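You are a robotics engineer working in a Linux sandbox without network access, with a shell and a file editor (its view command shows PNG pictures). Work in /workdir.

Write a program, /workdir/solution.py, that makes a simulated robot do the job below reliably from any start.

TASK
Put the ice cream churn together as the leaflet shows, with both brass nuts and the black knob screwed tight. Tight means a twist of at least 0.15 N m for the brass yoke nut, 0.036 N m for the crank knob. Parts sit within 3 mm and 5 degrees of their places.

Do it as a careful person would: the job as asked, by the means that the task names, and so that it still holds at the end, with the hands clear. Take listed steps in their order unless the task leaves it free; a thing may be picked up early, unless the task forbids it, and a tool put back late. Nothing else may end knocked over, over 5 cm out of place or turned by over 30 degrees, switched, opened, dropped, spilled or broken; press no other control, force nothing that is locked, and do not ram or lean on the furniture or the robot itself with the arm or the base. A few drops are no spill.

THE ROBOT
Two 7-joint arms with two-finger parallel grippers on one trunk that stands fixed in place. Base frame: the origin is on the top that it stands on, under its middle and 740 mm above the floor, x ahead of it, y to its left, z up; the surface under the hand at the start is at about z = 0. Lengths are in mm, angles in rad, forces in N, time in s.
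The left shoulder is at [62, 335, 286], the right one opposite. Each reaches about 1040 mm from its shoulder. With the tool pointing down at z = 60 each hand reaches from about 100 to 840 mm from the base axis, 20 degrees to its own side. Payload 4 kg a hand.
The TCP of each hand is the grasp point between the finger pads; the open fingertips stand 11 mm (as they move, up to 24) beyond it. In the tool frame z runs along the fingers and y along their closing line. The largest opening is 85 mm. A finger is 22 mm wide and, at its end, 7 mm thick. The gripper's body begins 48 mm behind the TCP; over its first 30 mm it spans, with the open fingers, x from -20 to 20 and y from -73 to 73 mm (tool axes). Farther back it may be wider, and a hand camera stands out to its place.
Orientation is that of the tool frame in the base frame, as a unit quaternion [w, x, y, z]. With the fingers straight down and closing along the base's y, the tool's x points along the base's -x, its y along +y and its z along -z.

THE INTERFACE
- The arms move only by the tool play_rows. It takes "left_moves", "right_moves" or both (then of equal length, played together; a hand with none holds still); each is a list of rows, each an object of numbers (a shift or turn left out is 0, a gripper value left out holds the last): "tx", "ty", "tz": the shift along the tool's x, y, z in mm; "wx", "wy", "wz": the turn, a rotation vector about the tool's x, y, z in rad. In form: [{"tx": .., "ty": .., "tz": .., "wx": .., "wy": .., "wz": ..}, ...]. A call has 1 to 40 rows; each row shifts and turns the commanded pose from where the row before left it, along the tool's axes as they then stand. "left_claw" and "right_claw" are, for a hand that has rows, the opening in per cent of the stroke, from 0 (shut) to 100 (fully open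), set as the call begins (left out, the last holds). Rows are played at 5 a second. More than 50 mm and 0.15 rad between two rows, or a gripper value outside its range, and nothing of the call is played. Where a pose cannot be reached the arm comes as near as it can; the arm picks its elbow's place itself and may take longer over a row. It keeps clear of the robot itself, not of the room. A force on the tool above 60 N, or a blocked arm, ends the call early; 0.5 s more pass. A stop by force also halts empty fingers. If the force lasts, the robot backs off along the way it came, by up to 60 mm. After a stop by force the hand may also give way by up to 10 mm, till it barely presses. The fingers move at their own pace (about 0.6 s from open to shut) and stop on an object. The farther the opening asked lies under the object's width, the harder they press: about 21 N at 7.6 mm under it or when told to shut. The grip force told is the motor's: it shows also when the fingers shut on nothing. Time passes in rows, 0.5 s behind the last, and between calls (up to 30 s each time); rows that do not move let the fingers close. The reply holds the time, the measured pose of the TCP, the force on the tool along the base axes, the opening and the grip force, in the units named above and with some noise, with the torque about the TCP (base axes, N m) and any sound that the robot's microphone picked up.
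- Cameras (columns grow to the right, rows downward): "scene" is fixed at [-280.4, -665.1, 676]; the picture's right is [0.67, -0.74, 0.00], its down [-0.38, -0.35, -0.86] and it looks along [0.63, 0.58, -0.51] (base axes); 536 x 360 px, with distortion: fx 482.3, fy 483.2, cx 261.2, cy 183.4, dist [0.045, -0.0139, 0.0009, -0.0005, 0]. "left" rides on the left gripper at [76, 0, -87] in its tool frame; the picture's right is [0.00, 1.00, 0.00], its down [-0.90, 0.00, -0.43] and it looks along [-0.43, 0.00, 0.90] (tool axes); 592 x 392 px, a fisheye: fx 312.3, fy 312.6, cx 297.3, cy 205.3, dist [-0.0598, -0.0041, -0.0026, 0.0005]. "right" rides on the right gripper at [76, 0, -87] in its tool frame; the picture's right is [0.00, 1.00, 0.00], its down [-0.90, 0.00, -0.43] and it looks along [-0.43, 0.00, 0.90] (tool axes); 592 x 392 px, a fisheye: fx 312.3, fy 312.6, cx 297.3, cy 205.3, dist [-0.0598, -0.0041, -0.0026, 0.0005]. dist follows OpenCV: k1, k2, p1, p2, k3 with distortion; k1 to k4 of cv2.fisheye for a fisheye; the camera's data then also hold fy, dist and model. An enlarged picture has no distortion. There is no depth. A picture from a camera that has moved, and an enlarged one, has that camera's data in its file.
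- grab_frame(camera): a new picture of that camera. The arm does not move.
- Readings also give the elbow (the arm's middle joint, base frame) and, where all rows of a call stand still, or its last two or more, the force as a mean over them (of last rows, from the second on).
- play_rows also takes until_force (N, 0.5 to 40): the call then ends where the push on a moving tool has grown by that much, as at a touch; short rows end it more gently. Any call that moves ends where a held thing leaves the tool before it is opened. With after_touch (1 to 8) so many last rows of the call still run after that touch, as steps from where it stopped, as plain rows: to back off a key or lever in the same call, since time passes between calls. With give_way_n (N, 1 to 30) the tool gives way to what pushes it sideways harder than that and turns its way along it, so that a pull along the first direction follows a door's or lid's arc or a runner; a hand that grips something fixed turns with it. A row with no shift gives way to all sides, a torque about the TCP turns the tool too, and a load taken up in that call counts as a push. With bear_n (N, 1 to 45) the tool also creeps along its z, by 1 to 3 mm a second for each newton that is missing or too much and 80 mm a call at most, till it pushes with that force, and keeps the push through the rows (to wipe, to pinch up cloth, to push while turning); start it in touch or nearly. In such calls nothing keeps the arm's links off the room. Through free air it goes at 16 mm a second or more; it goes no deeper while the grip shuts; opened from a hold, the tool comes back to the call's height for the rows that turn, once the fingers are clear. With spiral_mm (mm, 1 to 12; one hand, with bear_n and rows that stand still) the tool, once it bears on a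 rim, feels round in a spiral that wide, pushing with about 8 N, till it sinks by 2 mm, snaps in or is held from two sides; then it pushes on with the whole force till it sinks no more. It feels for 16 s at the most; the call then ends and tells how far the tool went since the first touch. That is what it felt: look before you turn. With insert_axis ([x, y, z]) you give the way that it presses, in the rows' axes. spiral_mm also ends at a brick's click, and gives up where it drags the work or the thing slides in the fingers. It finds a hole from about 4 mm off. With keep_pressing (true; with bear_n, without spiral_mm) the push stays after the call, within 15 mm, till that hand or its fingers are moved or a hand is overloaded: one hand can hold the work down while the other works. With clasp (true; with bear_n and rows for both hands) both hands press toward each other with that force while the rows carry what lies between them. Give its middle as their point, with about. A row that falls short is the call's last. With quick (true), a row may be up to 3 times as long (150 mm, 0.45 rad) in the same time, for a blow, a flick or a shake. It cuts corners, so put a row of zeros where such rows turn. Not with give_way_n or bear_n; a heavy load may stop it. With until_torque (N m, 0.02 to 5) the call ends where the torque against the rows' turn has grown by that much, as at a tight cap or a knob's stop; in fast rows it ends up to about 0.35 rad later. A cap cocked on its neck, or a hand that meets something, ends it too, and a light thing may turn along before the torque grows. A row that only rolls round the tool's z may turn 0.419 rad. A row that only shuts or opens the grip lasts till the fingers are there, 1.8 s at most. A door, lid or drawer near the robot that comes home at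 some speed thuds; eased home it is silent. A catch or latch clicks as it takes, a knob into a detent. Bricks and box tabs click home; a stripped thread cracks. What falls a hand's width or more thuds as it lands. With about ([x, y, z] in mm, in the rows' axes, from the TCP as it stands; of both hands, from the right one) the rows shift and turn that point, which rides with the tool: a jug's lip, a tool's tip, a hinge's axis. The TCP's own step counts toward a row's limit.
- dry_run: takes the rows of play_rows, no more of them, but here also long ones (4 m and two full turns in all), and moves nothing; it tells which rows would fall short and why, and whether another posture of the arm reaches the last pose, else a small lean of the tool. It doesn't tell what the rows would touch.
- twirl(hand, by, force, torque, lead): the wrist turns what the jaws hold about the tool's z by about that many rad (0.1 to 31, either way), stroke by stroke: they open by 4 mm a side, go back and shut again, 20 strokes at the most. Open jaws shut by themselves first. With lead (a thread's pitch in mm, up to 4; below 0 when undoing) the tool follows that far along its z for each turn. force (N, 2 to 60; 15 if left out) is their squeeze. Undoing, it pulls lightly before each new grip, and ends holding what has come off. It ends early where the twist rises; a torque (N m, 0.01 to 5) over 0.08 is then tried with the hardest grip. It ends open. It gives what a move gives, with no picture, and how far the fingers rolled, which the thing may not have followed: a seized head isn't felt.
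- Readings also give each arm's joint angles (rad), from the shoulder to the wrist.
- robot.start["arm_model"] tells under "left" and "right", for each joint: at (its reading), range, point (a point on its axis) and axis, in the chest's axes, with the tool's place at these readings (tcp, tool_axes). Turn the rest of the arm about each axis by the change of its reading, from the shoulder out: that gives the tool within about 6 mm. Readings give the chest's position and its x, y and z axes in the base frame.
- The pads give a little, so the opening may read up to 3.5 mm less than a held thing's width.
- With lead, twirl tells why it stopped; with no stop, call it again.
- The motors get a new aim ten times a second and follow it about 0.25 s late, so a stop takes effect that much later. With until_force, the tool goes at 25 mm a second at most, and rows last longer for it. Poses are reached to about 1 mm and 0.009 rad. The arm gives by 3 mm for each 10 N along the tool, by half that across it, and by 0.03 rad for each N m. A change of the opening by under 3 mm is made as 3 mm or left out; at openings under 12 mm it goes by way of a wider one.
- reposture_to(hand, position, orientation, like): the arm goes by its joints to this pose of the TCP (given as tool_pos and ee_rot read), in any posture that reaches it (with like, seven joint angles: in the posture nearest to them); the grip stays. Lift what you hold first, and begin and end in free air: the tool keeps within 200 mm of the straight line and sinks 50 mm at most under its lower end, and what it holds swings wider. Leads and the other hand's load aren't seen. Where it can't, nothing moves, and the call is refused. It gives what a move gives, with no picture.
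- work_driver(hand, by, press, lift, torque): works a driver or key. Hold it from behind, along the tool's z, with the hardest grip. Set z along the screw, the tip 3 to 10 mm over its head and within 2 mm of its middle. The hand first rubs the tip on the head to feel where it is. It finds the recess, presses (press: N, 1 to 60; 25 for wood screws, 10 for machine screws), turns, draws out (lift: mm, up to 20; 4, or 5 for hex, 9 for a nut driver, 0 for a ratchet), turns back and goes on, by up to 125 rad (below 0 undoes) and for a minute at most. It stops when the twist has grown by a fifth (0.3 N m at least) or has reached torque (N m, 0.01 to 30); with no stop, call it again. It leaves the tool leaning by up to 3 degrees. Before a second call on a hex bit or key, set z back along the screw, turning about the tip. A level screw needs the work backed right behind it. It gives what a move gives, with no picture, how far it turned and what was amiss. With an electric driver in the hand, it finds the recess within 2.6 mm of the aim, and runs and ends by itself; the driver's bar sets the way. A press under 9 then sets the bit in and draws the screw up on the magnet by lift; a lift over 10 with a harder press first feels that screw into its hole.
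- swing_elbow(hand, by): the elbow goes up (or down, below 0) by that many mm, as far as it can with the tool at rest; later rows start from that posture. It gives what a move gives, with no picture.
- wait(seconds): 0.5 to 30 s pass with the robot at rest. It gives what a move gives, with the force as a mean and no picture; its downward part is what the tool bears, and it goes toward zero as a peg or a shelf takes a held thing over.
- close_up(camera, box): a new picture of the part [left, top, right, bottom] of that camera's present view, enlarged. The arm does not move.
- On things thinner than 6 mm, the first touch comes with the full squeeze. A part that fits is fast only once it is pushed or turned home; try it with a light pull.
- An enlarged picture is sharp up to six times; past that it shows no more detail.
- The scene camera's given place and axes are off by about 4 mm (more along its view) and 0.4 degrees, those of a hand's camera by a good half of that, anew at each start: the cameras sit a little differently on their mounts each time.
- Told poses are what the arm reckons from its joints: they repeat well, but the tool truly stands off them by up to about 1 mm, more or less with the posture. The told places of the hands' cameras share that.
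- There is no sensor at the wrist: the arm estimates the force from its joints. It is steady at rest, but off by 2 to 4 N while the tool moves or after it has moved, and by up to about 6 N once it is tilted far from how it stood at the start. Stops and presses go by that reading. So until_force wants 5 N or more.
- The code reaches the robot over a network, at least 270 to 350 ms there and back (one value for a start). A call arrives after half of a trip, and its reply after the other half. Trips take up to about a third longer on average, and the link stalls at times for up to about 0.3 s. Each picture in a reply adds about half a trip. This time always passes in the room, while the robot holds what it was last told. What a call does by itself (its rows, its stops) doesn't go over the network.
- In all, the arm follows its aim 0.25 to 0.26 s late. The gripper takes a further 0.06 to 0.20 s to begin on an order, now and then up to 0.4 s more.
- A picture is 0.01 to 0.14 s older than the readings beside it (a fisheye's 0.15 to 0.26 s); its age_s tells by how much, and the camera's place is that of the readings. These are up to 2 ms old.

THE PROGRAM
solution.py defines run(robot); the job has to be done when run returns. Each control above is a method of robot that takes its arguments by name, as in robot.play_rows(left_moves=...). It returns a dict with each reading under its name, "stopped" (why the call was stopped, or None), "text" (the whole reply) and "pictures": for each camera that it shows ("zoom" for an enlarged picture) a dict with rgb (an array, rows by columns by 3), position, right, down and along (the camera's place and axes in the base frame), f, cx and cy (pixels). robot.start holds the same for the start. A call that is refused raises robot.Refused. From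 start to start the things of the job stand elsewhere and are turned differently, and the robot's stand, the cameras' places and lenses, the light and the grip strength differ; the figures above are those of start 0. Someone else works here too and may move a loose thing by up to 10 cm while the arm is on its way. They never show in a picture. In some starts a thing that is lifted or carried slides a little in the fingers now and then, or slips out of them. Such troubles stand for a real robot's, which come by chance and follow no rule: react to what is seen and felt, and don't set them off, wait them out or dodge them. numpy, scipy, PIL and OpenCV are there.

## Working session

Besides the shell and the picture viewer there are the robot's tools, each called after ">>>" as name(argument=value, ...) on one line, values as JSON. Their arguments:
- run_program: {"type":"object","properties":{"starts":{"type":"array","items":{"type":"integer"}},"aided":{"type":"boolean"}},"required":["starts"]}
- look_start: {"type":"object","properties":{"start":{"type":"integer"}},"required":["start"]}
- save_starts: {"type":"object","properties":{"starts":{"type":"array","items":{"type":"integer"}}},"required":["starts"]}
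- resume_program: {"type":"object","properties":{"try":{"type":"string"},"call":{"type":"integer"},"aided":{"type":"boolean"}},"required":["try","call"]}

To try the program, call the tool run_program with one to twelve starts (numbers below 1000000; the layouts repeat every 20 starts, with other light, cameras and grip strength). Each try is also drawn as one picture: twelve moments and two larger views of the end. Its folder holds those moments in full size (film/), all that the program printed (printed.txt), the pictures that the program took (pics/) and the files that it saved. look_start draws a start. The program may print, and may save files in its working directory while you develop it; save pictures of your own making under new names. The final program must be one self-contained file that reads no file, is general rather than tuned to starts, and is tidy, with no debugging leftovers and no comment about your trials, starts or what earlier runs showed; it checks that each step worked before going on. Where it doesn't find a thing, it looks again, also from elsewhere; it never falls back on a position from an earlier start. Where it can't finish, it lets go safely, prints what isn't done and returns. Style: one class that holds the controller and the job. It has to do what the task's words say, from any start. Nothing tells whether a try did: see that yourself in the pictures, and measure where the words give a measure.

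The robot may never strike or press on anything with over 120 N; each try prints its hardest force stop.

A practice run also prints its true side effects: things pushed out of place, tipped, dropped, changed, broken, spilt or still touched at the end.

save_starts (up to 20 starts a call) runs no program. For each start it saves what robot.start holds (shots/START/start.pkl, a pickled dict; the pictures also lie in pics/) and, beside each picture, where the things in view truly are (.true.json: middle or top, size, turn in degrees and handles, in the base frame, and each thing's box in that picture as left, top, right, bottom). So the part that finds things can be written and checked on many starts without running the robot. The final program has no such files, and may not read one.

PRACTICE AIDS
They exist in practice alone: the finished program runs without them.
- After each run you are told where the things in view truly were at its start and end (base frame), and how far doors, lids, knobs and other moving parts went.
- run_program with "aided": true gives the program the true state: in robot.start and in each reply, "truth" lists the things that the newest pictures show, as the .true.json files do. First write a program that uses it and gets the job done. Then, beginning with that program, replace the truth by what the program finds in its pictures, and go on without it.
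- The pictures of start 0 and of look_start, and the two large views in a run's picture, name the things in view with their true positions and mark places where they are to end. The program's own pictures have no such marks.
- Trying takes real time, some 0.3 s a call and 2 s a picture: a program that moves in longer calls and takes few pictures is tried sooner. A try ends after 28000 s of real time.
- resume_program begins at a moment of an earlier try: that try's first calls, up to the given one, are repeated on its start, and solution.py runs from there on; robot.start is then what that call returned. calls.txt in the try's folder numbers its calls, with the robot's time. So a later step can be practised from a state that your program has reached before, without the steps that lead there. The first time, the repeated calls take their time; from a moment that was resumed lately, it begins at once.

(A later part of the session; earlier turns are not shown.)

```bash
cd /workdir && sed -n 292,645p src/f_job.py
```

```text
        self.things["leaflet"].pose = None
        self.take_stock(views, ("leaflet", "basket", *BOARDS))
        self.take_stock(views, [name for name in self.things if name in ORDER])

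    def loose_things(self):
        return [name for name in self.things if name not in self.mounted and not (self.load and self.load.name == name)]

    def note(self, name, pose):
        """Notes a thing's pose. What is mounted goes along with a pail that has moved."""
        item = self.things[name]
        if name == "pail":
            old = pose if item.pose is None else item.pose
            pose = upright(pose[:3, 3] * (1, 1, 0), heading(old) + wrap(heading(pose) - heading(old), np.pi))
            step = pose @ inverse(old)
            if norm(pose[:3, 3] - old[:3, 3]) + 90 * abs(heading(step)) > 3:
                for part in self.mounted:
                    self.things[part].pose = step @ self.things[part].pose
        item.pose = pose

    def still_there(self, name, views):
        """Whether the views leave no doubt that a thing is where it was, or hardly show that place."""
        item, others = self.things[name], self.others(name)
        views = [view for view in views if in_picture(view, project(view, apply(item.pose, [item.body.centre])), 30)[0]
                 and len(visible_edges(item.body, item.pose, view, others)) > 25]
        if len(views) < 2:
            return True
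        if name == "pail":
            return self.follow_pail(item.pose, views)
        return best_fit(item.body, [item.pose], views, (0.05, 0.05, 0.1, 3, 3, 2) if item.grips else LEVEL_DOUBT,
                        others)[1] > 0.3

    def follow_pail(self, start, views):
        """Notes the pail's pose if it is near this start; its lugs, or the yoke on them, tell its heading."""
        pail, yoke = self.things["pail"], self.things["yoke"].body
        loose = self.others("pail", *self.mounted)
        starts = [start, *(shift(8 * compass(angle * DEG)) @ start for angle in range(0, 360, 60))]
        pose = best_fit(pail.body, starts, views, LEVEL_DOUBT, loose)[0]
        if "yoke" in self.mounted:
            starts = [pose @ upright(Z * LUG_TOP, spin * DEG) for spin in range(0, 180, 3)]
            scores = np.array([agreement(yoke, seat, views, loose, 1.5)[0] for seat in starts])
            seat = best_fit(yoke, [starts[0], starts[scores.argmax()]], views, LEVEL_DOUBT, loose)[0]
            pose = upright(pose[:3, 3], heading(seat))
        else:
            pose = fit(pail.body, with_lugs(pose, views), views, LEVEL_DOUBT, loose)
        mounted = [(self.things[name].body, pose @ inverse(pail.pose) @ self.things[name].pose, 0.5)
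                   for name in self.mounted]
        found = agreement(pail.body, pose, views, loose + mounted)[0] > 0.36
        if found:
            self.note("pail", pose)
        return found

    def take_stock(self, views, names, wanted=None):
        """Searches the views for those of the things that are not where they were, hardest for the one wanted."""
        gone = [name for name in names if self.things[name].pose is None or not self.still_there(name, views)]
        if not gone:
            return
        for name in set(gone) - {"pail"}:
            self.things[name].pose = None
        known = self.others(*(("pail", *self.mounted) if "pail" in gone else ()))
        views = [without(view, known, self.boards()) for view in views]
        volume = edge_volume(views)
        for name in gone:
            item, others = self.things[name], self.others(name, *(self.mounted if name == "pail" else ()))
            if name in BOARDS:
                others += [(item.body, pose, 0.5) for pose in self.boards()]
            boards = self.boards() if item.grips else ()
            pose, score = search(volume, views, item, item.rests, others, boards)
            if name == wanted and score < 0.85:
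                tumbled = search(volume, views, item, tumbles(item), others, boards)
                pose, score = max((pose, score), tumbled, key=lambda found: found[1])
            if score > 0.48:
                self.note(name, pose)
                if name == "pail":
                    self.follow_pail(pose, views)

    def look_round(self, name):
        """Close and wide views of a thing from three sides."""
        item, others = self.things[name], self.others(name)
        centre, close, wide = apply(item.pose, item.body.centre), [], []
        top = centre + Z * (apply(item.pose, item.body.corners)[:, 2].max() - centre[2])
        for side in (90, 180, 270, 0, 135, 315, 225, 45):
            eye = centre + 75 * compass(side * DEG) + Z * max(345 - centre[2], 2.2 * item.body.radius)
            if any(hidden(body.solids, apply(inverse(pose), [top]), apply(inverse(pose), eye), 0)[0]
                   for body, pose, _ in others if name not in self.mounted):
                continue
            if hand := self.face(eye, centre):
                close.append(self.picture(hand, centre, item.body.radius + 12))
                wide.append(self.picture(hand, centre, settle=False))
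            if len(close) == 3:
                break
        return close, wide

    def inspect(self, name):
        """Measures a thing's pose from close by, and sees whether its neighbours are still there.
        Tells whether it was where it was thought to be."""
        close, wide = self.look_round(name)
        if len(close) < 2:
            self.rule_out(name)
            return False
        neighbours = [other for other in self.loose_things() if other != name and self.things[other].pose is not None
                      and (other == "pail" or self.things[other].grips)]
        if not all([self.still_there(other, wide) for other in neighbours]):
            self.take_stock(self.survey(), self.loose_things())
            return False
        if name in self.mounted:
            self.anchor(close, wide)
        pose, score = self.measure(name, close)
        if score > 0.38:
            self.note(name, pose)
            if name == "can" and name not in self.mounted:
                self.find_mouth(close)
            return True
        self.rule_out(name)
        self.take_stock(wide, [name], name)
        return False

    def anchor(self, close, wide):
        """Corrects each close view's pose by where the wide view taken with it shows the pail."""
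        pail = self.things["pail"]
        for near, far in zip(close, wide):
            seen = fit(pail.body, pail.pose, [far], (0.01, 0.01, 0.01, 2, 2, 2), self.others("pail"))
            near.pose = pail.pose @ inverse(seen) @ near.pose

    def rule_out(self, name):
        item = self.things[name]
        item.ruled_out, item.pose = [item.pose, *item.ruled_out[:1]], None
        self.mounted.discard(name)

    def find_mouth(self, views):
        """Tells the can's ends apart: their outlines are alike, but the closed one looks plain."""
        can, others = self.things["can"], self.others("can")
        disc = np.vstack([circle(radius, 108, sides=24) for radius in (6, 12, 17, 21)])
        ways = sorted((can.pose, can.pose @ turn(X * np.pi, 54 * Z)), key=lambda pose: pose[0, 2] - 3 * pose[2, 2])
        for pose, other in (ways, ways[::-1]):
            if pose[2, 2] < 0.8:
                end = apply(pose, 108 * Z)
                hand = self.face(end + 220 * pose[:3, 2] + 300 * Z, end)
                views = [self.picture(hand, end, 80)] if hand else []
            seen = [fit(can.body, pose, [view], (0.01, 0.01, 0.01, 2, 2, 1), others) for view in views]
            contrasts = [contrast(view, apply(where, disc), others) for view, where in zip(views, seen)]
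            if any(contrasts):
                can.pose = pose if max(contrasts) > 0.14 else other
                return

    def measure(self, name, views):
        """A part's pose in the views and how well it fits them; level if that fits as well."""
        item, others = self.things[name], self.others(name)
        starts = [item.pose]
        if name == "crank" and item.pose[2, 3] > LUG_TOP:
            starts = [item.pose @ turn(Z * spin * DEG) for spin in range(0, 360, 15)]
        elif name in SCREWED_DOWN and item.pose[2, 3] > LUG_TOP:
            starts += [shift(0, 0, z - item.pose[2, 3]) @ item.pose for z in (SCREWED_DOWN[name], SEATS[name][0])]
        doubt = (0.15, 0.15, 0.15, 4, 4, 4)
        pose, score = best_fit(item.body, starts, views, doubt, others)
        if name not in self.mounted and name not in ("can", "dasher") and item.pose[2, 3] < LUG_TOP:
            rivals = [fit(item.body, start, views, doubt, others) for start in other_ways_up(item, pose)]
            rival = max(rivals, key=lambda rival: evidence(item.body, rival, views, others))
            if evidence(item.body, rival, views, others) > 1.1 * evidence(item.body, pose, views, others):
                pose, score = rival, agreement(item.body, rival, views, others)[0]
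        if abs(pose[2, 2]) > 0.97:
            level = turn(swing_between(pose[:3, 2], Z * pose[2, 2]), apply(pose, item.body.centre)) @ pose
            level = fit(item.body, level, views, (0.002, 0.002, 0.1, 3, 3, 3), others)
            if agreement(item.body, level, views, others)[0] > score - 0.02:
                pose = level
        foot = apply(pose, item.body.corners)[:, 2].min()
        floor = BOARD_TOP if foot > BOARD_TOP / 2 + 1 else 0
        if abs(foot - floor) < 4 and name not in self.mounted:
            pose = shift(0, 0, floor - foot) @ pose
        return pose, score

    def locate(self, name):
        """Makes sure where a part is, searching the table and its place on the churn if need be."""
        item, try_seat = self.things[name], name in self.offered
        for attempt in range(5):
            if item.pose is None and try_seat and attempt:
                item.pose, try_seat = self.seat(name)[0], False
            elif item.pose is None:
                self.take_stock(self.survey(), self.loose_things(), name)
            if item.pose is not None and self.inspect(name):
                item.ruled_out = []
                return
        raise RuntimeError(f"the {name} is not to be found")

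    def look_in_hand(self):
        """Measures how the load sits in the fingers. Gives how far it is from what was thought, in mm."""
        load, body = self.load, self.things[self.load.name].body
        before = self.tool(load.hand) @ load.held
        view = self.picture(load.hand, apply(before, body.centre), body.radius + 8)
        tool, others = self.tool(load.hand), self.others()
        before = tool @ load.held
        closing, axis = tool[:3, 1], before[:3, 2]
        across = unit(np.cross(closing, axis))
        pads = frame(across, closing, np.cross(across, closing), apply(tool, Z * (fingertip(load.site.width) - 8)))
        middle = apply(before, body.centre)
        best = fit(body, before, [view], doubt_about(pads, (0.015, 0.04, 0.1, 2, 0.4, 2), middle), others, FINE)
        best_score = agreement(body, best, [view], others)[0] + 0.04
        doubt = doubt_about(pads, (0.08, 0.08, 0.1, 2, 0.6, 2), middle)
        slides = [(cant, pitch, 0, 0, 0) for cant, pitch in product((0, -0.2, 0.2), (0, -0.15, 0.15, -0.3, 0.3))]
        slides += [(0, 0, 0, x, z) for x, z in product((0, -4, 4), (-8, -4, 3))]
        slides += [(0, 0, spin, 0, 0) for spin in (-0.2, 0.2)]
        for *angles, x, z in slides:
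            start = pads @ shift(x, 0, z) @ turn(angles) @ inverse(pads) @ before
            pose = fit(body, start, [view], doubt, others, FINE)
            score = agreement(body, pose, [view], others)[0]
            if score > best_score:
                best, best_score = pose, score
        load.held = inverse(tool) @ best
        return norm(apply(best, body.corners) - apply(before, body.corners)).max()

    # ------------------------------------------------------------ taking and putting

    def pick(self, name):
        """Takes hold of a part. Gives the plan that it followed, or None if there is no room for any."""
        item = self.things[name]
        for hand in HANDS:
            if np.abs(self.joints(hand)[:6:2]).max() > 2:
                self.park(hand)
        plan = self.reach_first(self.pick_plans(name))
        if plan is None:
            return None
        hand, others = plan.hand, self.others(name)
        view = self.picture(hand, apply(item.pose, item.body.centre), item.body.radius + 8)
        pose = fit(item.body, item.pose, [view], (0.01, 0.01, 0.05, 2, 2, 0.4), others)
        if agreement(item.body, pose, [view], others)[0] < 0.3:
            raise RuntimeError(f"the {name} is no longer where it was")
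        self.move(hand, pose @ plan.grasp.tool @ shift(0, 0, -RUN_UP + 8))
        self.feel_down(hand, pose @ plan.grasp.tool)
        self.set_fingers(hand, 0)
        if not -4.5 < self.opening(hand) - plan.grasp.site.width < 3:
            self.let_go(hand, plan.opening)
            raise RuntimeError(f"the fingers did not shut on the {name} as they should")
        self.load = Record(hand=hand, name=name, site=plan.grasp.site, held=inverse(plan.grasp.tool), origin=pose)
        item.pose = None
        self.mounted.discard(name)
        return plan

    def pick_plans(self, name):
        item, scene = self.things[name], self.scene(name)
        sides, options, seat_costs = list(approaches(item)), [], {}
        for hand in HANDS if sides else ():
            for side, effort in zip(sides, self.effort(hand, [side.tool for side in sides])):
                cost = side.cost + effort + 5 * sum(angle_between(side.tool, tool) < 0.2 for tool in item.dead_ends)
                options.append((cost + 9, Record(hand=hand, side=side, direct=False)))
                if side.site.last and abs(side.pitch) < 31 * DEG:
                    options.append((cost + 4 * abs(side.pitch), Record(hand=hand, side=side, direct=True)))

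        def further_cost(plan):
            grasp = plan.grasp = plan.side.grasp = plan.side.grasp or best_grasp(scene, item, plan.side)
            if grasp.cost == np.inf:
                return np.inf
            tool, held = item.pose @ grasp.tool, inverse(grasp.tool)
            plan.goal, plan.then, plan.opening = tool @ shift(0, 0, -RUN_UP), [tool], grasp.opening
            if not ways_out(scene, self.arms[plan.hand], tool, grasp.site.width, self.cargo(name, held))[1]:
                return np.inf
            if not plan.direct:
                ways = set_down_poses(item, grasp.site, held, item.pose)
                return grasp.cost + min((cost for cost, _ in ways), default=np.inf)
            key = plan.hand, (grasp.tool if grasp.site.ways else grasp.place).tobytes()
            if key not in seat_costs:
                seat_costs[key] = next(self.seat_plans(plan.hand, name, grasp.site, held, scene), (np.inf,))[0]
            return grasp.cost + seat_costs[key]

        return cheapest_first(options, further_cost)

    def let_go(self, hand, opening):
        """Opens the fingers and draws them back."""
        if self.carries(hand):
            self.things[self.load.name].pose = self.tool(hand) @ self.load.held
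            self.load = None
        self.set_fingers(hand, opening)
        self.move(hand, self.tool(hand) @ shift(0, 0, -RUN_UP), step=20)

    def lowering(self, tool):
        """The plan to lower the load till the tool is at this pose, and to leave it there."""
        then = [tool, tool @ shift(0, 0, -RUN_UP)]
        return Record(hand=self.load.hand, goal=shift(0, 0, 25) @ tool, then=then, opening=None)

    def set_down_plans(self):
        load, item, scene = self.load, self.things[self.load.name], self.scene()
        spots = np.array(list(product(range(220, 461, 40), range(-440, 481, 40), (0.0,))))
        footprint = np.vstack([circle(radius, 0, sides=12) for radius in (1, 16, min(item.body.radius, 50) + 5)])
        floors = ground(scene.boards, spots[:, None] + footprint)
        room = cKDTree(scene.cloud[:, :2]).query(spots[:, :2])[0]
        free = (np.ptp(floors, axis=1) == 0) & (room > 60)
        spots, away = spots[free] + floors[free, :1] * Z, norm(spots[free, :2] - load.origin[:2, 3])
        next_time = [strain(arm, [pointing_down(spot + 40 * Z, np.pi) for spot in spots]) for arm in self.arms.values()]
        costs = np.maximum(0, 130 - room[free]) / 40 + np.min(next_time, axis=0) + away / 400
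        options = []
        for cost, pose in sorted(set_down_poses(item, load.site, load.held, load.origin), key=lambda way: way[0])[:4]:
            stays = (away < 100) * (abs(lean(pose) - lean(load.origin)) < 0.4)
            for spot, further in zip(spots, costs + 3 * stays):
                tools = [upright(spot, yaw * DEG) @ pose @ inverse(load.held) for yaw in range(0, 360, 30)]
                efforts = self.effort(load.hand, tools)
                options += [(cost + further + effort, self.lowering(tool)) for tool, effort in zip(tools, efforts)]
        cargo, opening = self.cargo(load.name, load.held), load.site.width + SPARE
        return cheapest_first(options, lambda plan: crowding(min(
            clearance(scene, plan.goal, opening, cargo), least_room(scene, plan.then, opening)) - 10))

    def set_down(self):
        """Stands the load on a free spot, upright if this grip allows, so that it can be taken anew."""
        load, item = self.load, self.things[self.load.name]
        hand, opening = load.hand, load.site.width + SPARE
        back = self.lowering(load.origin @ inverse(load.held))
        plan = self.reach_first(self.set_down_plans(), 24) or self.reach_first([(0, back)])
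        if plan is None:
            if abs(self.load_height() - load.origin[2, 3]) < 4:
                item.dead_ends.append(self.tool(hand))
                self.let_go(hand, opening)
            raise RuntimeError(f"there is no place to put the {load.name} down")
        wanted = plan.then[0] @ load.held
        self.look_in_hand()
        tool = wanted @ inverse(load.held)
        self.move(hand, shift(0, 0, 15) @ tool)
        self.move(hand, shift(0, 0, -6) @ tool, until_force=5)
        self.let_go(hand, opening)
        item.pose = wanted
        if lean(wanted) < item.steady + 0.01:
            item.pose = turn(swing_between(wanted[:3, 2], Z), apply(wanted, item.body.centre)) @ wanted

    def seat(self, name):
        """The pose in which a part goes in, and the turns about its axis that do as well."""
        pail, height = self.things["pail"].pose, SEATS[name][0]
        turns = np.arange(0, 360, {"yoke": 180, "crank": 90}.get(name, 15)) * DEG
        if name in NUTS:
            return pail @ shift(self.stud_sides[name] * STUD_X, 0, height), turns
        if name in ("can", "yoke"):
            return pail @ shift(0, 0, height), turns
        support = self.things["can" if name in ("dasher", "cover") else "dasher"].pose
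        place = apply(support, Z * (108 if name in ("dasher", "cover") else DASHER_TOP - 8))
        return upright((*place[:2], height), heading(support)), turns

    def seat_plans(self, hand, name, site, held, scene):
        seat, turns = self.seat(name)
        tools = [seat @ turn(Z * angle) @ inverse(held) for angle in turns]
        hover = shift(0, 0, SEATS[name][1] + 20 - SEATS[name][0])
        costs = self.effort(hand, tools) + strain(self.arms[hand], [hover @ tool for tool in tools])
        cargo, opening = self.cargo(name, held), site.width + SPARE
        options = [(cost, Record(hand=hand, goal=hover @ tool, opening=None, turn=angle,
                                 then=[hover @ tool @ shift(0, 45, 0), hover @ tool @ shift(0, -45, 0), tool]))
                   for cost, tool, angle in zip(costs, tools, turns)]
        return cheapest_first(options, lambda plan: crowding(min(
            least_room(scene, plan.then[:2], site.width, cargo),
            least_room(scene, [plan.then[2], plan.then[2] @ shift(0, 0, -RUN_UP)], opening))))

    def sight_seat(self, name):
        """Measures, past the load, what it goes on to. Gives its seat and where it first engages."""
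        hand, hover = self.load.hand, self.tool(self.load.hand)
        supports = {"can": ["pail"], "dasher": ["can"], "cover": ["can", "dasher"], "yoke": ["pail", "dasher"],
                    "crank": ["dasher"], "knob": ["dasher"]}.get(name, [])
        height, radius = {"can": (110, 115), "dasher": (122, 60), "cover": (150, 55), "yoke": (135, 115),
                          "crank": (170, 24), "knob": (175, 24)}.get(name, (138, 24))
        centre, views = np.array([*self.seat(name)[0][:2, 3], height]), []
        for side in (45, -45):
            self.move(hand, hover @ shift(0, side, 0))
```

```bash
cd /workdir && cat src/cs_search.py; cat src/c_fit.py
```

```text
# ---------------------------------------------------------------- searching the table

CELL, LEVEL, WAYS = 2.0, 4.0, 8


def without(view, things, boards):
    """A copy of a view in which the edges of these things and boards do not count."""
    trust = view.trust.copy()
    for body, pose, _ in things:
        for piece in body.solids:
            cv2.fillConvexPoly(trust, cv2.convexHull(project(view, apply(pose, piece.corners)).astype(np.int32)), 0)
    for pose, z in product(boards, (0, BOARD_TOP)):
        outline = apply(pose, np.multiply(square(1, z), (110, 100, 1)))
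        cv2.polylines(trust, [project(view, outline).astype(np.int32)], True, 0)
    return Record(**{**vars(view), "trust": cv2.erode(trust, np.ones((7, 7)))})


def table_edges(view, half=320):
    """The view's edges laid on the table's plane round the camera, one map for each direction,
    and a last map that tells how much each cell counts."""
    eye = view.pose[:3, 3]
    steps = np.arange(-half, half + 1.0)
    x, y = np.meshgrid(steps, steps, indexing="ij")
    points = np.stack([eye[0] + x, eye[1] + y, 0 * x], -1)
    pixels = project(view, points.reshape(-1, 3)).reshape(*x.shape, 2)
    flat = sample(view.image, pixels)
    dx, dy = np.gradient(flat, axis=(0, 1))
    double = ((dx + 1j * dy) ** 2).sum(-1)
    rise, angle = np.sqrt(np.abs(double)), np.angle(double) / 2
    here, across = np.stack([y, x], -1) + half, np.stack([np.sin(angle), np.cos(angle)], -1)
    ridge = (rise >= sample(rise, here + across)) & (rise >= sample(rise, here - across))
    clear = ridge * sample(view.trust, pixels) * rise ** 2 / (rise ** 2 + view.noise ** 2)
    weight = np.exp(-(x ** 2 + y ** 2) / (0.45 * eye[2]) ** 2) * in_picture(view, pixels)
    for body, pose, _ in view.blockers:
        back = inverse(pose)
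        free = ~hidden(body.solids, apply(back, points[::8, ::8].reshape(-1, 3)), apply(back, eye), 2)
        weight *= cv2.resize(free.reshape(x[::8, ::8].shape).astype(float), x.shape)
    maps = []
    for way in range(WAYS):
        fits = clear * np.maximum(np.cos(2 * (angle - way * np.pi / WAYS)), 0) ** 3
        fits = cv2.GaussianBlur(cv2.dilate(fits.astype(np.float32), np.ones((3, 3))), (0, 0), 1.0)
        maps.append((fits - 0.8 * cv2.GaussianBlur(fits, (0, 0), 6)) * weight)
    return np.array([*maps, weight], np.float32)[:, ::2, ::2].copy()


def edge_volume(views, top=170):
    """Edge strength by height, direction and place: where the views agree there is a real edge."""
    eyes = np.array([view.pose[:3, 3] for view in views])
    low = eyes[:, :2].min(0) - 260
    rows, columns = np.ceil((eyes[:, :2].max(0) + 280 - low) / CELL).astype(int)
    maps = [table_edges(view) for view in views]
    levels = []
    for z in np.arange(0, top, LEVEL):
        total = np.zeros((WAYS + 1, rows, columns), np.float32)
        for eye, layers in zip(eyes, maps):
            scale = 1 - z / eye[2]
            row, column = (eye[:2] - low) / CELL - scale * (len(layers[0]) // 2)
            warp = np.array([[scale, 0, column], [0, scale, row]])
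            total += [cv2.warpAffine(layer, warp, (columns, rows)) for layer in layers]
        levels.append((100 * total[:-1] / (total[-1] + 0.25)).astype(np.int8))
    return Record(levels=levels, low=low)


def template(body, pose, count=80):
    """Evenly spread samples of the level edges that a shape shows from above, and their normals' angles."""
    eye = apply(inverse(pose), (0, 0, 700))
    front = np.einsum("nkj,nj->nk", body.normals, eye - body.points) > 0
    points, tangents = apply(pose, body.points), body.tangents @ pose[:3, :3].T
    shown = (front[:, 0] != front[:, 1]) | (body.sharp & front[:, 0])
    shown &= ~hidden(body.solids, body.points, eye, -0.15) & (points[:, 2] < 165)
    lengths = np.cumsum(shown * body.lengths * norm(tangents[:, :2]) ** 3)
    index = np.searchsorted(lengths, (np.arange(count) + 0.5) / count * lengths[-1])
    return points[index], np.arctan2(-tangents[index, 0], tangents[index, 1])


def proposals(volume, item, rests, count):
    """The likeliest (strength, pose) of a thing on the table: its rests, turned and shifted all over."""
    rows, columns = volume.levels[0].shape[1:]
    found = []
    for rest in rests:
        points, angles = template(item.body, rest)
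        levels = np.clip(np.round(points[:, 2] / LEVEL).astype(int), 0, len(volume.levels) - 1)
        sweep = item.period if abs(rest[2, 2]) > 0.999 else 2 * np.pi
        turns = max(1, int(sweep * min(norm(points[:, :2]).max(), 200) / 4))
        best, best_yaw = np.zeros((rows, columns), np.int16), np.zeros((rows, columns), np.float32)
        for yaw in np.linspace(0, sweep, turns, endpoint=False):
            cells = np.round(apply(turn(Z * yaw), points)[:, :2] / CELL).astype(int)
            ways = np.round((angles + yaw) / np.pi * WAYS).astype(int) % WAYS
            score = np.zeros_like(best)
            for level, way, (i, j) in zip(levels, ways, cells):
                layer = volume.levels[level][way, max(i, 0):rows + min(i, 0), max(j, 0):columns + min(j, 0)]
                score[max(-i, 0):rows - max(i, 0), max(-j, 0):columns - max(j, 0)] += layer
            best_yaw[score > best] = yaw
            np.maximum(best, score, out=best)
        for i, j in zip(*np.nonzero((best == maximum_filter(best, 9)) & (best > best.max() * 0.4))):
            place = volume.low + np.array([i, j]) * CELL
            found.append((best[i, j] / 100 / len(points), upright((*place, 0), best_yaw[i, j]) @ rest))
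    return sorted(found, key=lambda entry: -entry[0])[:count]


def overlap(body, pose, others):
    """The share of a shape's surface that lies in or on other shapes."""
    points = apply(pose, body.cloud[::len(body.cloud) // 150 + 1])
    inside = np.zeros(len(points), bool)
    for other, where, _ in others:
        if norm(apply(where, other.centre) - apply(pose, body.centre)) < other.radius + body.radius:
            local = apply(inverse(where), points)
            for piece in other.solids:
                inside |= (local @ piece.planes[:, :3].T + piece.planes[:, 3]).max(1) < 1.5
    return inside.mean()


def alike(body, pose, other):
    """Whether a shape lies in about the same place and the same way up at both poses."""
    return norm(apply(pose, body.centre) - apply(other, body.centre)) < 8 and pose[:3, 2] @ other[:3, 2] > 0.9


def colour_of(body, pose, views):
    """Tells "black" if the middle of a thing is far darker than the rest, "brass" if it lacks blue."""
    points = apply(pose, 0.3 * body.centre + 0.7 * body.cloud[::len(body.cloud) // 60 + 1])
    shades = [np.median(sample(view.image, project(view, points)[None])[0], axis=0)
              / np.median(view.image[::9, ::9].max(-1)) for view in views]
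    red, _, blue = np.transpose(shades)
    return "black" if np.median(red) < 0.45 else "brass" if (blue / red).min() < 0.42 else None


def with_lugs(pose, views):
    """A pose of the pail, turned if the views show its red lugs elsewhere."""
    lugs = [(x, y, LUG_TOP) for x in (-97, -79, 79, 97) for y in range(-12, 13, 3)]
    poses = [pose @ turn(Z * spin * DEG) for spin in range(180)]
    points = np.array([apply(turned, lugs) for turned in poses])
    redness = np.zeros(len(poses))
    for view in views:
        pixels = project(view, points.reshape(-1, 3)).reshape(len(poses), -1, 2)
        red, green, _ = np.moveaxis(sample(view.image, pixels), -1, 0)
        redness += (in_picture(view, pixels) & (red > 1.6 * green + 10)).mean(1)
    return poses[redness.argmax()] if redness.max() > 1.3 * redness[0] + 0.3 else pose


def tumbles(item):
    """Attitudes all round, in which a fallen part may lean on something."""
    poses = []
    for tilt in np.arange(20, 180, 20) * DEG:
        count = max(1, round(item.period * np.sin(tilt) / 0.42))
        poses += [resting(item.body, turn(Y * tilt) @ turn(Z * item.period * k / count), 3) for k in range(count)]
    return poses


def other_ways_up(item, pose):
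    """Poses in the same place for which a part could be mistaken."""
    poses = [pose @ turn(X * np.pi, item.body.centre)]
    place = apply(pose, item.body.centre) * (1, 1, 0)
    for rest in () if item.period else item.rests:
        poses += [upright(place, yaw * DEG) @ rest for yaw in range(0, 360 if abs(rest[2, 2]) < 0.999 else 1, 45)]
    return poses


def search(volume, views, item, rests, others, boards):
    """The pose of a thing that the views bear out best, clear of the others, and how well they do."""
    body = item.body
    doubt = (0.15, 0.15, 0.15, 4, 4, 5) if item.grips else (0.002, 0.002, 0.1, 3, 3, 0.5)
    best, best_score, tried = None, 0.0, []
    for strength, pose in proposals(volume, item, rests, 40 * len(rests) + 200):
        middle = apply(pose, body.centre)
        if len(tried) > 12 + len(rests) or sum(norm(middle - place) < 25 for place in tried) > 5:
            continue
        if overlap(body, pose, others) > 0.3 or any(alike(body, pose, other) for other in item.ruled_out):
            continue
        tried.append(middle)
        near = sorted(views, key=lambda view: norm(view.pose[:2, 3] - middle[:2]))
        near = [view for view in near if len(visible_edges(body, pose, view, others)) > 12]
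        near = near[:4 if item.grips else 6]
        if len(near) < 2:
            continue
        pose = fit(body, pose, near, doubt, others)
        corners = apply(pose, body.corners)
        foot = (corners[:, 2] - ground(boards, corners, -4)).min()
        share, length = agreement(body, pose, near, others)
        score = (strength + share) * (overlap(body, pose, others) < 0.3) * (1 if -5 < foot < 14 else 0.5)
        score *= min(1, 1.5 * length / agreement(body, pose, near)[1])
        if item.colour and colour_of(body, pose, near) != item.colour:
            score *= 0.7
        if score > best_score:
            best, best_score = pose, score
    return best, best_score


# ---------------------------------------------------------------- fitting a shape to pictures

def visible_edges(body, pose, view, blockers=()):
    """Indices of the edge samples of a shape at this pose that the view should show."""
    eye = apply(inverse(pose), view.pose[:3, 3])
    front = np.einsum("nkj,nj->nk", body.normals, eye - body.points) > 0
    index = np.flatnonzero((front[:, 0] != front[:, 1]) | (body.sharp & front[:, 0]))
    index = index[in_picture(view, project(view, apply(pose, body.points[index])))]
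    index = index[~hidden(body.solids, body.points[index], eye, -0.15)]
    for other, where, margin in (*blockers, *view.blockers):
        back = inverse(where)
        points = apply(back @ pose, body.points[index])
        index = index[~hidden(other.solids, points, apply(back, view.pose[:3, 3]), margin)]
    return index


def match_edges(body, pose, view, index, reach):
    """For each edge sample, the picture's best edge within about reach mm across it.

    Gives the sample, the direction in which it should move, by how much, how clear the edge is
    (0 to 1), and the size of a pixel there.
    """
    points = apply(pose, body.points[index])
    pixels = project(view, points)
    slopes = np.stack([project(view, points + 0.1 * axis) - pixels for axis in (X, Y, Z)], -1) / 0.1
    along = np.einsum("nij,nj->ni", slopes, body.tangents[index] @ pose[:3, :3].T)
    across = unit(along)[:, ::-1] * (1, -1)
    ways = np.einsum("ni,nij->nj", across, slopes)
    pixel = 1 / norm(ways)
    spread = np.maximum(reach / pixel, 1.2)
    steps = np.arange(-(half := int(min(2.5 * spread.max(), 60)) + 2), half + 1)
    grid = pixels[:, None] + steps[:, None] * across[:, None]
    aside = 1.5 * unit(along)[:, None]
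    before, middle, after = (sample(view.image, grid + k * aside) for k in (-1, 0, 1))
    rise = norm(np.gradient(before + middle + after, axis=1)) / 3
    sideways = norm(after - before) / 3
    clear = rise ** 2 / (rise ** 2 + 4 * sideways ** 2 + view.noise ** 2)
    peak = (rise >= np.roll(rise, 1, 1)) & (rise > np.roll(rise, -1, 1))
    peak[:, [0, -1]] = False
    merit = peak * clear * rise ** 0.3 * np.exp(-0.5 * (steps / spread[:, None]) ** 2)
    best = np.clip(merit.argmax(1), 1, len(steps) - 2)
    row = np.arange(len(index))
    a, b, c = (rise[row, best + k] for k in (-1, 0, 1))
    offset = steps[best] + np.clip((a - c) / (2 * (a - 2 * b + c) - 1e-6), -0.5, 0.5)
    return Record(points=points, ways=unit(ways), gap=offset * pixel, pixel=pixel,
                  clear=clear[row, best] * peak[row, best] * sample(view.trust, grid[None, row, best])[0],
                  length=body.lengths[index] * norm(along) * pixel)


def edge_terms(found, centre, reach):
    """Least-squares rows of matched edges for a turn about centre and a shift, with weights."""
    rows = np.c_[np.cross(found.points - centre, found.ways), found.ways]
    slack = np.maximum(reach, 1.2 * found.pixel)
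    weights = found.clear * found.length / (1 + (found.gap / slack) ** 2) ** 2
    return rows, weights * 12 / (found.length.sum() + 20) / (0.4 * slack) ** 2


def agreement(body, pose, views, blockers=(), slack=0.3):
    """The share of the shape's visible edges that the views show, and their length in mm."""
    shown = total = 0.0
    for view in views:
        index = visible_edges(body, pose, view, blockers)
        if len(index):
            found = match_edges(body, pose, view, index, slack)
            close = np.exp(-0.5 * (found.gap / np.maximum(slack, found.pixel)) ** 2)
            shown += found.length @ (found.clear * close)
            total += found.length.sum()
    return shown / (total + 20), total


def evidence(body, pose, views, blockers):
    """The length of a shape's edges that the views show, beyond what chance would give."""
    share, length = agreement(body, pose, views, blockers)
    return (share - 0.25) * length


def fit(body, start, views, doubt, blockers=(), reaches=(3, 2, 1.2, 0.7, 0.4, 0.25), prior=None):
    """Refines a pose. doubt: how far it may be from the prior, as turns and shifts (6) or as the
    inverse of their covariance (6 x 6), in the base frame about the shape's middle."""
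    pose, prior = start, start if prior is None else prior
    stiffness = np.diag(np.asarray(doubt, float) ** -2) if np.ndim(doubt) == 1 else doubt
    for k, reach in enumerate(reaches):
        if k % 2 == 0:
            seen = [(view, visible_edges(body, pose, view, blockers)) for view in views]
        for _ in range(2):
            centre = apply(pose, body.centre)
            away = np.r_[rotvec(pose @ inverse(prior)), centre - apply(prior, body.centre)]
            matrix, vector = stiffness.copy(), -stiffness @ away
            for view, index in seen:
                if len(index):
                    found = match_edges(body, pose, view, index, reach)
                    rows, weights = edge_terms(found, centre, reach)
                    matrix += rows.T * weights @ rows
                    vector += rows.T * weights @ found.gap
            step = np.linalg.solve(matrix, vector)
            pose = shift(step[3:]) @ turn(step[:3], centre) @ pose
    return pose


def best_fit(body, starts, views, doubt, blockers):
    """The pose that fits best, refined from each of the starts, and its agreement."""
    poses = [fit(body, start, views, doubt, blockers) for start in starts]
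    scores = [agreement(body, pose, views, blockers)[0] for pose in poses]
    return poses[np.argmax(scores)], max(scores)


def doubt_about(axes, doubts, centre):
    """For fit: doubts given as turns about and shifts along the axes of a pose."""
    back = axes[:3, :3].T
    lever = np.cross(axes[:3, 3] - centre, np.eye(3))
    change = np.block([[back, np.zeros((3, 3))], [back @ lever, back]])
    return change.T / np.square(doubts) @ change


def contrast(view, points, blockers):
    """How uneven the picture is at the points; 0 if most of them are hidden."""
    count = len(points)
    for body, pose, margin in (*blockers, *view.blockers):
        back = inverse(pose)
        points = points[~hidden(body.solids, apply(back, points), apply(back, view.pose[:3, 3]), margin + 4)]
    if len(points) < count / 2:
        return 0.0
    shades = sample(view.image, project(view, points)[None]).mean(-1)
    return shades.std() / shades.mean()


def make_view(picture, pose, blockers=()):
    """A picture prepared for matching, taken from the camera pose given."""
    raw = picture["rgb"].astype(np.float32)
    image = cv2.GaussianBlur(raw, (0, 0), 0.9)
    grain = np.median(norm(np.gradient(image[::3], axis=1)[:, ::3]))
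    fisheye = picture["dist"] if picture.get("model") == "fisheye" else None
    return Record(image=image, pose=pose, fisheye=fisheye, noise=float(np.clip(2.0 * grain, 1.5, 4)),
                  focal=np.array([picture["f"], picture.get("fy", picture["f"])]),
                  middle=np.array([picture["cx"], picture["cy"]]), blockers=list(blockers),
                  trust=np.ones(image.shape[:2], np.float32))


def told_pose(picture):
    axes = np.c_[picture["right"], picture["down"], picture["along"]]
    return frame(*Rotation.from_matrix(axes).as_matrix().T, picture["position"])


def calibrate(body, start, views):
    """Finds how a camera truly sits on its mount, and the pose of a thing that stands on the table,
    from views of that thing from all round."""
    pose, offset = start, np.eye(4)
    stiffness = np.diag(np.array([1e-3, 1e-3, 0.1, 10, 10, 0.1, 0.004, 0.004, 0.004, 2, 2, 3]) ** -2)
    for reach in (4, 4, 3, 3, 2, 2, 1.2, 1.2, 0.7, 0.7, 0.5, 0.4, 0.4):
        away = np.r_[rotvec(pose @ inverse(start)), pose[:3, 3] - start[:3, 3], rotvec(offset), offset[:3, 3]]
        matrix, vector = stiffness.copy(), -stiffness @ away
        for view in views:
            view.pose = view.told @ offset
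            found = match_edges(body, pose, view, visible_edges(body, pose, view), reach)
            rows, weights = edge_terms(found, pose[:3, 3], reach)
            axes, eye = view.pose[:3, :3], view.pose[:3, 3]
            rows = np.c_[rows, -np.cross(found.points - eye, found.ways) @ axes, -found.ways @ axes]
            matrix += 4 * rows.T * weights @ rows
            vector += 4 * rows.T * weights @ found.gap
        step = np.linalg.solve(matrix, vector)
        pose = shift(step[3:6]) @ turn(step[:3], pose[:3, 3]) @ pose
        offset = offset @ shift(step[9:]) @ turn(step[6:9])
    for view in views:
        view.pose = view.told @ offset
    return pose, offset
```

```bash
cd /workdir && cat src/b_parts.py; cat tmp/p6.py; cat dev/resurvey.py; cat dev/stress.py
```

```text
# ---------------------------------------------------------------- the things

STUD_X, STUD_TOP, LUG_TOP = 88.1, 144.0, 124.0
FOOT, BAR_TOP, YOKE_TOP = 5.5, 26.6, 35.0
DASHER_TOP, CRANK_REACH, BOARD_TOP = 165.0, 56.1, 9.0
BOARDS, NUTS = ("first board", "second board"), ("first nut", "second nut")


def pail_shape():
    pieces = [mark(circle(radius, z, sides=60))
              for radius, z in ((74.1, 122), (65, 122), (40.1, 33.6), (36.9, 33.6), (63.7, 0))]
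    for k in range(20):
        pieces.append(solid([(radius * np.cos(angle), radius * np.sin(angle), z)
                             for angle in np.array([k - 0.02, k + 1.02]) * np.pi / 10
                             for radius, z in ((73.6, 122), (66.5, 122), (63.7, 0), (54, 0))], seen=False))
    pieces.append(lathe([(55, 0), (55, 13.5)], sides=16, seen=False))
    for side in (-1, 1):
        pieces += [block((side * 70.3, side * 100.9), (-12.8, 12.8), (109, LUG_TOP), creases=False),
                   lathe([(3, LUG_TOP), (3, 143), (2, STUD_TOP)], side * STUD_X, 24, creases=False)]
    return shape(pieces, 3.0)


def stud_shape():
    return shape([lathe([(3, LUG_TOP + FOOT), (3, 143), (2, STUD_TOP)], sides=24, creases=False)], 0.7)


def robot_shape(shoulders):
    """The robot's trunk and the arms' pillars, which hand and load have to keep clear of."""
    pieces = [lathe([(50, 0), (50, 70)], sides=12), block((-118, 86), (-34, 34), (70, 104)),
              solid(np.vstack([circle(20, 100, sides=12), circle(28, 600, -135, 12)]))]
    pieces += [solid(np.vstack([circle(58, z, sides=12) for z in (0, height + 60)]) + (x, y, 0))
               for x, y, height in shoulders]
    return shape(pieces, 500, 15)


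def can_shape():
    return shape([lathe([(27.5, 0), (29, 1.5), (29, 108)]), mark(circle(27, 108))], 2.5)


def shaft_pieces(start):
    return [lathe([(4.45, start), (4.45, 140.6), (3.5, 141.6)], sides=24, creases=False),
            block((-2.9, 2.9), (-2.9, 2.9), (141.6, 153.2)),
            lathe([(2.5, 153.2), (2.5, 164), (1.6, DASHER_TOP)], sides=24, creases=False)]


def dasher_shape():
    pieces = shaft_pieces(0)
    for side in (-1, 1):
        bars = [((side * 18.1, side * 24.65), (-1.8, 1.8), (2.3, 84.9))]
        bars += [((side * 4, side * 18.1), (-1.4, 1.4), z) for z in ((0, 6.6), (38.5, 45.8), (77.7, 84.5))]
        for out, across, z in bars:
            pieces += [block(out, across, z, creases=False), block(across, out, z, creases=False)]
    return shape(pieces, 1.2, 4.0)


def cover_shape():
    return shape([lathe([(23.5, 0), (25.7, 3), (25.7, 5.9)], creases=False),
                  lathe([(29.6, 5.9), (29.6, 8.9), (12, 12.9)]), lathe([(12, 12.9), (12, 24)]),
                  mark(circle(5.25, 24, sides=24)), mark(circle(5.25, 0, sides=24), -Z)], 2.0, 3.0)


def yoke_shape():
    pieces = [lathe([(25.85, 20.9), (25.85, 31.8), (10, YOKE_TOP)], creases=False),
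              mark(circle(5.05, YOKE_TOP, sides=24))]
    for side in (-1, 1):
        pieces += [block((side * 69.9, side * 101), (-14, 14), (0, FOOT)),
                   block((side * 63.3, side * 69.9), (-14, 14), (0, 24.6), creases=False),
                   block((side * 15, side * 69.6), (-14, 14), (19, BAR_TOP)),
                   mark(circle(3.95, FOOT, side * STUD_X, 24))]
    return shape(pieces, 2.5, 4.0)


def nut_shape():
    return shape([lathe([(12, 4.4), (13.7, 6.3), (13.7, 14.2), (12, 17)], creases=False),
                  lathe([(7.4, 0), (7.4, 4.4)], sides=24), mark(circle(12, 17)), mark(circle(12.6, 4.4), -Z),
                  mark(circle(3.35, 17, sides=24)), mark(circle(3.35, 0, sides=24), -Z)], 1.5, 3.0)


def crank_shape():
    handle = [(5.5, 6.9), (8.9, 14.4), (10.3, 32.3), (7.45, 40.8), (6.2, 42)]
    return shape([lathe([(11.7, 0), (11.7, 12.2)]), block((10, 66), (-5.4, 5.4), (0, 6.9)),
                  lathe(handle, CRANK_REACH, 24, creases=False),
                  mark(square(3.17, 12.2)), mark(square(3.17, 0), -Z)], 1.5, 3.0)


def knob_shape():
    head = [(11.6, 15), (12.8, 16.6), (12.8, 24.5), (11.7, 26.4), (6, 29)]
    return shape([lathe([(8.8, 0), (8.8, 15)], sides=32), lathe(head, sides=32, creases=False),
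                  mark(circle(2.8, 0, sides=24), -Z)], 1.5, 3.0)


def board_shape():
    return shape([block((-110, 110), (-100, 100), (0, BOARD_TOP))], 6.0, 6.0)


def leaflet_shape():
    slope = np.array([0.5, 0, 0.866])
    face = np.cross(Y, -slope)
    pieces = [solid([s * slope + y * Y + x * X for s in (0, 305) for y in (-210, 210) for x in (0, 4)]),
              block((4, 193), (-210, 210), (0, 4), seen=False),
              solid([(x, y, z) for x, z in ((20, 0), (150, 0), (150, 240)) for y in (-150, 150)], seen=False)]
    for low, high, width in ((4, 93, 203), (93, 182, 101.5), (182, 271, 101.5), (93, 271, 203), (4, 271, 0.1)):
        corners = ((low, -width), (low, width), (high, width), (high, -width))
        pieces.append(mark([s * slope + y * Y + 0.3 * face for s, y in corners], face))
    return shape(pieces, 8.0, 8.0)


def rounded(half_x, half_y, radius, z):
    ring = circle(radius, z, sides=28) @ turn(Z * np.pi / 28)[:3, :3]
    return ring + np.sign(ring) * (half_x - radius, half_y - radius, 0)


def basket_shape():
    laundry = np.vstack([rounded(90, 75, 40, 45), rounded(50, 45, 40, 110)])
    return shape([solid(np.vstack([rounded(117, 97, 24, 0), rounded(122.5, 102.5, 28, 45)])),
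                  mark(rounded(119, 99, 25, 45)), solid(laundry, seen=False)], 6.0, 5.0)


def thing(body, period, rests=((0, 0),), grips=(), steady=0, colour=None):
    """period: the turn after which it looks the same, 0 if round. rests: its tilts and rolls on the table.
    grips: where the fingers may hold it. steady: the tilt from which it falls back upright. Angles in degrees."""
    poses = []
    for (tilt, roll), ground in product(rests, (0, BOARD_TOP) if grips else (0,)):
        poses.append(resting(body, turn(Y * tilt * DEG) @ turn(Z * roll * DEG), ground))
    return Record(body=body, period=period * DEG, rests=poses, grips=grips, steady=steady * DEG, colour=colour,
                  pose=None, ruled_out=[], dead_ends=[])


def grip(width, low, high, at=(0, 0, 0), crosswise=False, ways=None, last=False):
    """A stretch from low to high along a part's z, or crosswise along its x, through the point `at`.
    ways: the closing directions allowed, if not all. last: whether the part can be mounted in this grip."""
    return Record(width=width, low=low, high=high, axes=shift(at) @ turn(Y * crosswise * np.pi / 2),
                  ways=ways, last=last, crosswise=crosswise)


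def resting(body, pose, ground=0.0):
    """The pose shifted so that the shape's middle is over the origin and its foot on the ground."""
    middle = apply(pose, body.centre)
    return shift(-middle[0], -middle[1], ground - apply(pose, body.corners)[:, 2].min()) @ pose


def catalogue():
    """All things on the table, in the order in which they are looked for."""
    leaning = ((0, 0), (90, 45), (90, 0), (40, 0), (40, 45), (60, 0), (60, 45))
    askew = [(15, roll) for roll in range(0, 360, 60)]
    things = {"pail": thing(pail_shape(), 180), "leaflet": thing(leaflet_shape(), 360),
              "basket": thing(basket_shape(), 180)}
    things.update({name: thing(board_shape(), 180) for name in BOARDS})
    faces, flanks = (0, 180), (90, 270)
    things.update(
        yoke=thing(yoke_shape(), 180, ((0, 0), (180, 0), (60, 90), (14, 90)), [
            grip(49.5, 20.9, 31.8, ways=flanks, last=True), grip(28, -55, 55, (0, 0, 23), True, flanks),
            grip(7.6, 38, 50, (0, 0, 22.8), True, faces), grip(7.6, -50, -38, (0, 0, 22.8), True, faces)], 24),
        can=thing(can_shape(), 0, ((0, 0), (90, 0)), [grip(58, 76, 108, last=True), grip(58, 4, 76)]),
        dasher=thing(dasher_shape(), 90, leaning, [
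            grip(8.9, 120, 141, last=True), grip(8.9, 98, 120), grip(49.3, 10, 80, ways=faces + flanks),
            grip(37.4, 10, 80, ways=(45, 135, 225, 315))]),
        cover=thing(cover_shape(), 0, ((0, 0), (180, 0), (14, 0), (139, 0)), [
            grip(24, 12.9, 24, last=True), grip(59, 5, 10), grip(24, -8, 8, (0, 0, 12), True, faces)], 50),
        crank=thing(crank_shape(), 360, ((0, 0), (85, 90), (85, -90), (153, 180), *askew), [
            grip(23.6, 0, 12.2, ways=flanks, last=True), grip(20, 16, 36, (CRANK_REACH, 0, 0)),
            grip(12.2, -7, 7, (0, 0, 6.1), True, faces), grip(6.9, 20, 38, (0, 0, 3.5), True, faces),
            grip(10.8, 20, 38, (0, 0, 3.5), True, flanks)], 24),
        knob=thing(knob_shape(), 0, ((0, 0), (180, 0), (78, 0), (98, 0)), [
            grip(25.6, 16.6, 24.5, last=True), grip(29, -4, 4, (0, 0, 14.5), True, faces)], 12, "black"))
    for name in NUTS:
        things[name] = thing(nut_shape(), 0, ((0, 0), (180, 0), (45, 0), (90, 0)), [
            grip(27.2, 6.3, 14.2, last=True), grip(17, -5, 5, (0, 0, 8.5), True, faces)], 16, "brass")
    return things

exec(open('/workdir/dev/resurvey.py').read())
pics,S=surveys('041_start107')
b=builder(107); P=pickle.load(open('tmp/p107.pkl','rb'))
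for n in ('pail','leaflet','basket','first board','second board','knob'): b.things[n].pose=P[n]
vs=[without(v,b.others("crank"),b.boards()) for v in views_of(b,pics,S[1])]; vol=edge_volume(vs); it=b.things['crank']; ims=[]
for rests in (it.rests,tumbles(it)):
    t0=time.time(); p,s=search(vol,vs,it,rests,b.others('crank'),b.boards()); print(len(rests),p[:3,3],lean(p)/DEG,s,time.time()-t0)
    ims+=[(overlay(v,[(it.body,p,[])])*(.5+.5*v.trust[...,None])).astype(np.uint8) for v in vs[2:5]]
tile(ims,'tmp/last.png',3,480)
exec(open('/workdir/dev/anch.py').read().split("def study")[0])
exec(open('/workdir/dev/vis.py').read().split('def load')[0])
import time
class R: pass
def builder(s):
    r=R(); r.start=pickle.load(open(f'/workdir/shots/{s%20}/start.pkl','rb')); return ChurnBuilder(r)
def surveys(run):
    d,pics=load(run); out=[]; cur=[]; ks=sorted(pics)
    for k in ks:
        j=json.load(open(pics[k]))
        if abs(j['position'][2]-448)<4: cur.append(k)
        elif cur: out.append(cur); cur=[]
    if cur: out.append(cur)
    return pics,out
def views_of(b,pics,ks):
    vs=[]
    for k in ks:
        v=view(pics[k]); tool=v.told@inverse(b.cameras['left'].mount)
        v.blockers=[(hand_shape(hand_boxes(85)[:5]),tool,0.5)]; vs.append(v)
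    return vs


# ======== dev: drop test
def _grip(self,name):
    for k in range(6):
        if self.load is not None: self.set_down()
        self.locate(name)
        if not (plan:=self.pick(name)):
            self.make_room(name); raise RuntimeError('no hand could get at the '+name)
        if plan.direct: log('DIRECT after',k); return
    raise RuntimeError('no direct grip for the '+name)
def _drop(self,name,rng):
    l=self.load; hand=l.hand; tool=self.tool(hand); pail=self.things['pail'].pose[:3,3]
    cargo=self.cargo(name,l.held)
    way=ways_out(self.scene(),self.arms[hand],tool,self.opening(hand),cargo)[1]
    self.move(hand,*way[0],step=25)
    top=self.tool(hand); to=(pail-top[:3,3])*(1,1,0); d=max(0,norm(to)-125)*rng.uniform(0,1)
    tilt=rng.uniform(.2,.6)*compass(rng.uniform(0,6.28))
    g=shift(unit(to)*d+20*Z)@turn(tilt,top[:3,3])@top
    if not self.can_follow(hand,between(top,g,23)): g=shift(unit(to)*d)@top
    self.move(hand,g,step=23)
    self.load=None; log('DROP',name,ps(g))
    self.move(hand,shift(unit(to)*20)@g,step=10,opening=WIDE_OPEN)
def _build(self):
    rng=np.random.default_rng(int(abs(sum(self.start0['left_tool_pos']))*10)+SEED)
    if not self.persist(self.set_up): return
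    res=[]
    for name in rng.permutation(DROPS):
        name=str(name)
        if time.time()-_T0>LIMIT: break
        if not self.persist(_grip.__get__(self),name): res.append(name+' PRE'); self.persist(self.clear_hands); continue
        try: _drop(self,name,rng)
        except RuntimeError as e: log('dropfail',e)
        ok=self.persist(_grip.__get__(self),name); res.append(name+(' ok' if ok else ' FAIL')); log('RESULT',res[-1])
        if self.load is not None: self.persist(self.set_down)
    _print(res)
Dev.build=_build
DROPS=[*NUTS,'knob','crank','crank','cover','dasher','can','yoke']; SEED=0; LIMIT=2700
```

```bash
cd /workdir && python3 tmp/p6.py
```

```text
20 [507.48 -25.71  20.52] 84.93224380317666 0.6930688479942261 9.628920555114746
86 [514.6   12.92  16.15] 95.09168309059625 0.7961827002572182 36.409066915512085
```

View /workdir/tmp/last.png

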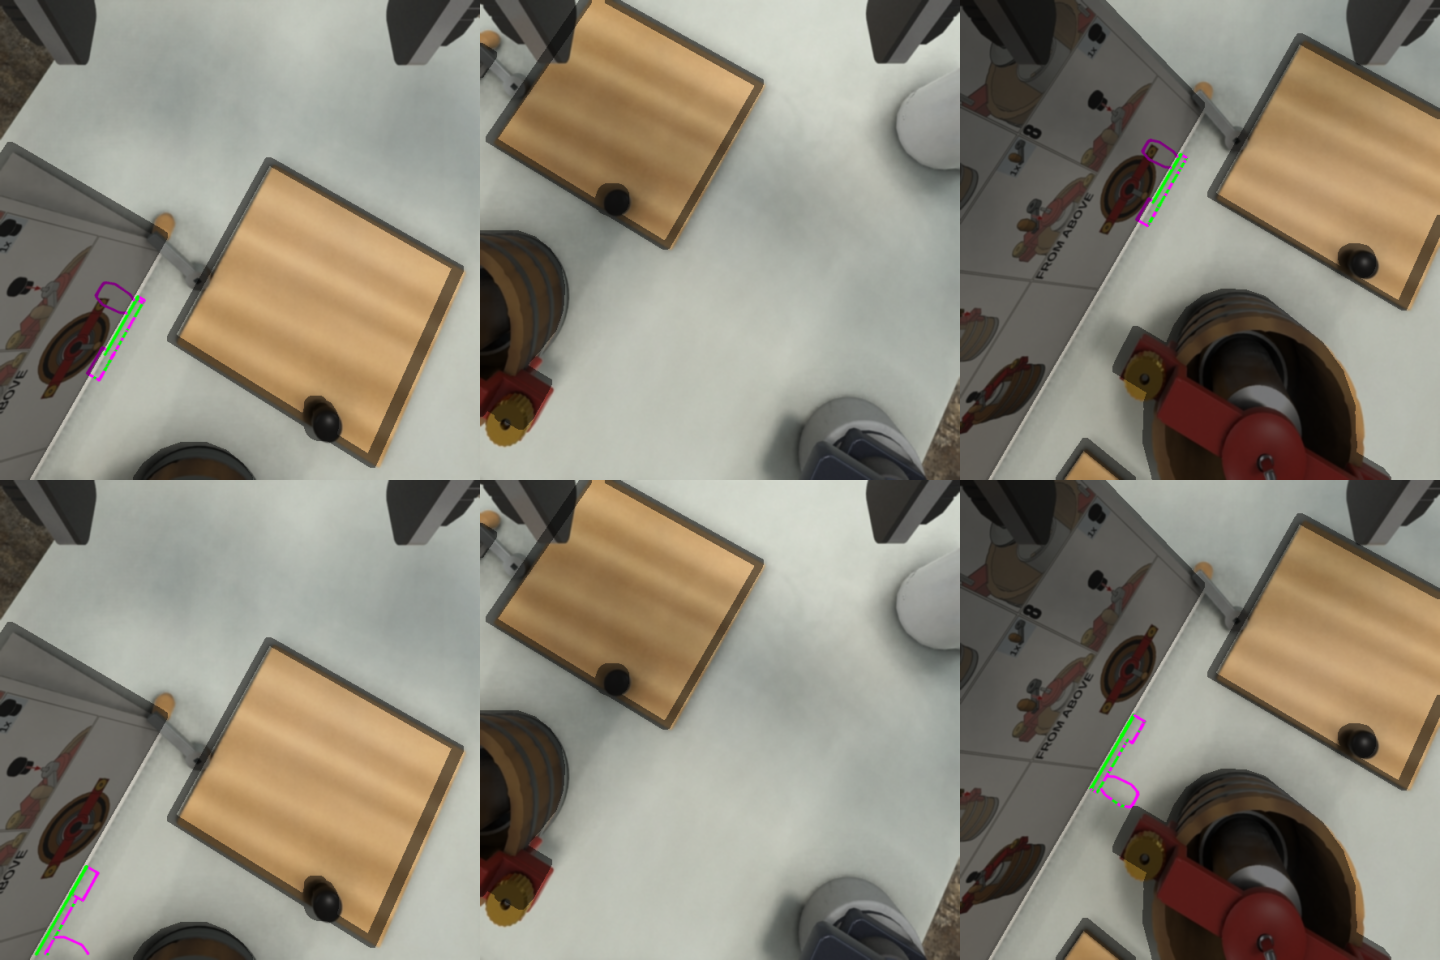

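```bash
cd /workdir && sed -i 's/cv2.erode(trust, np.ones((7, 7)))/cv2.erode(trust, np.ones((15, 15)))/' src/cs_search.py && dev/build.sh && python3 tmp/p6.py
```

```text
1959 solution.py
20 [264.97 658.48   1.24] 15.75264671059394 0.5106669027889055 9.78905463218689
86 [315.22 641.55  50.02] 159.12841421187554 0.4967634544787093 33.481725454330444
```

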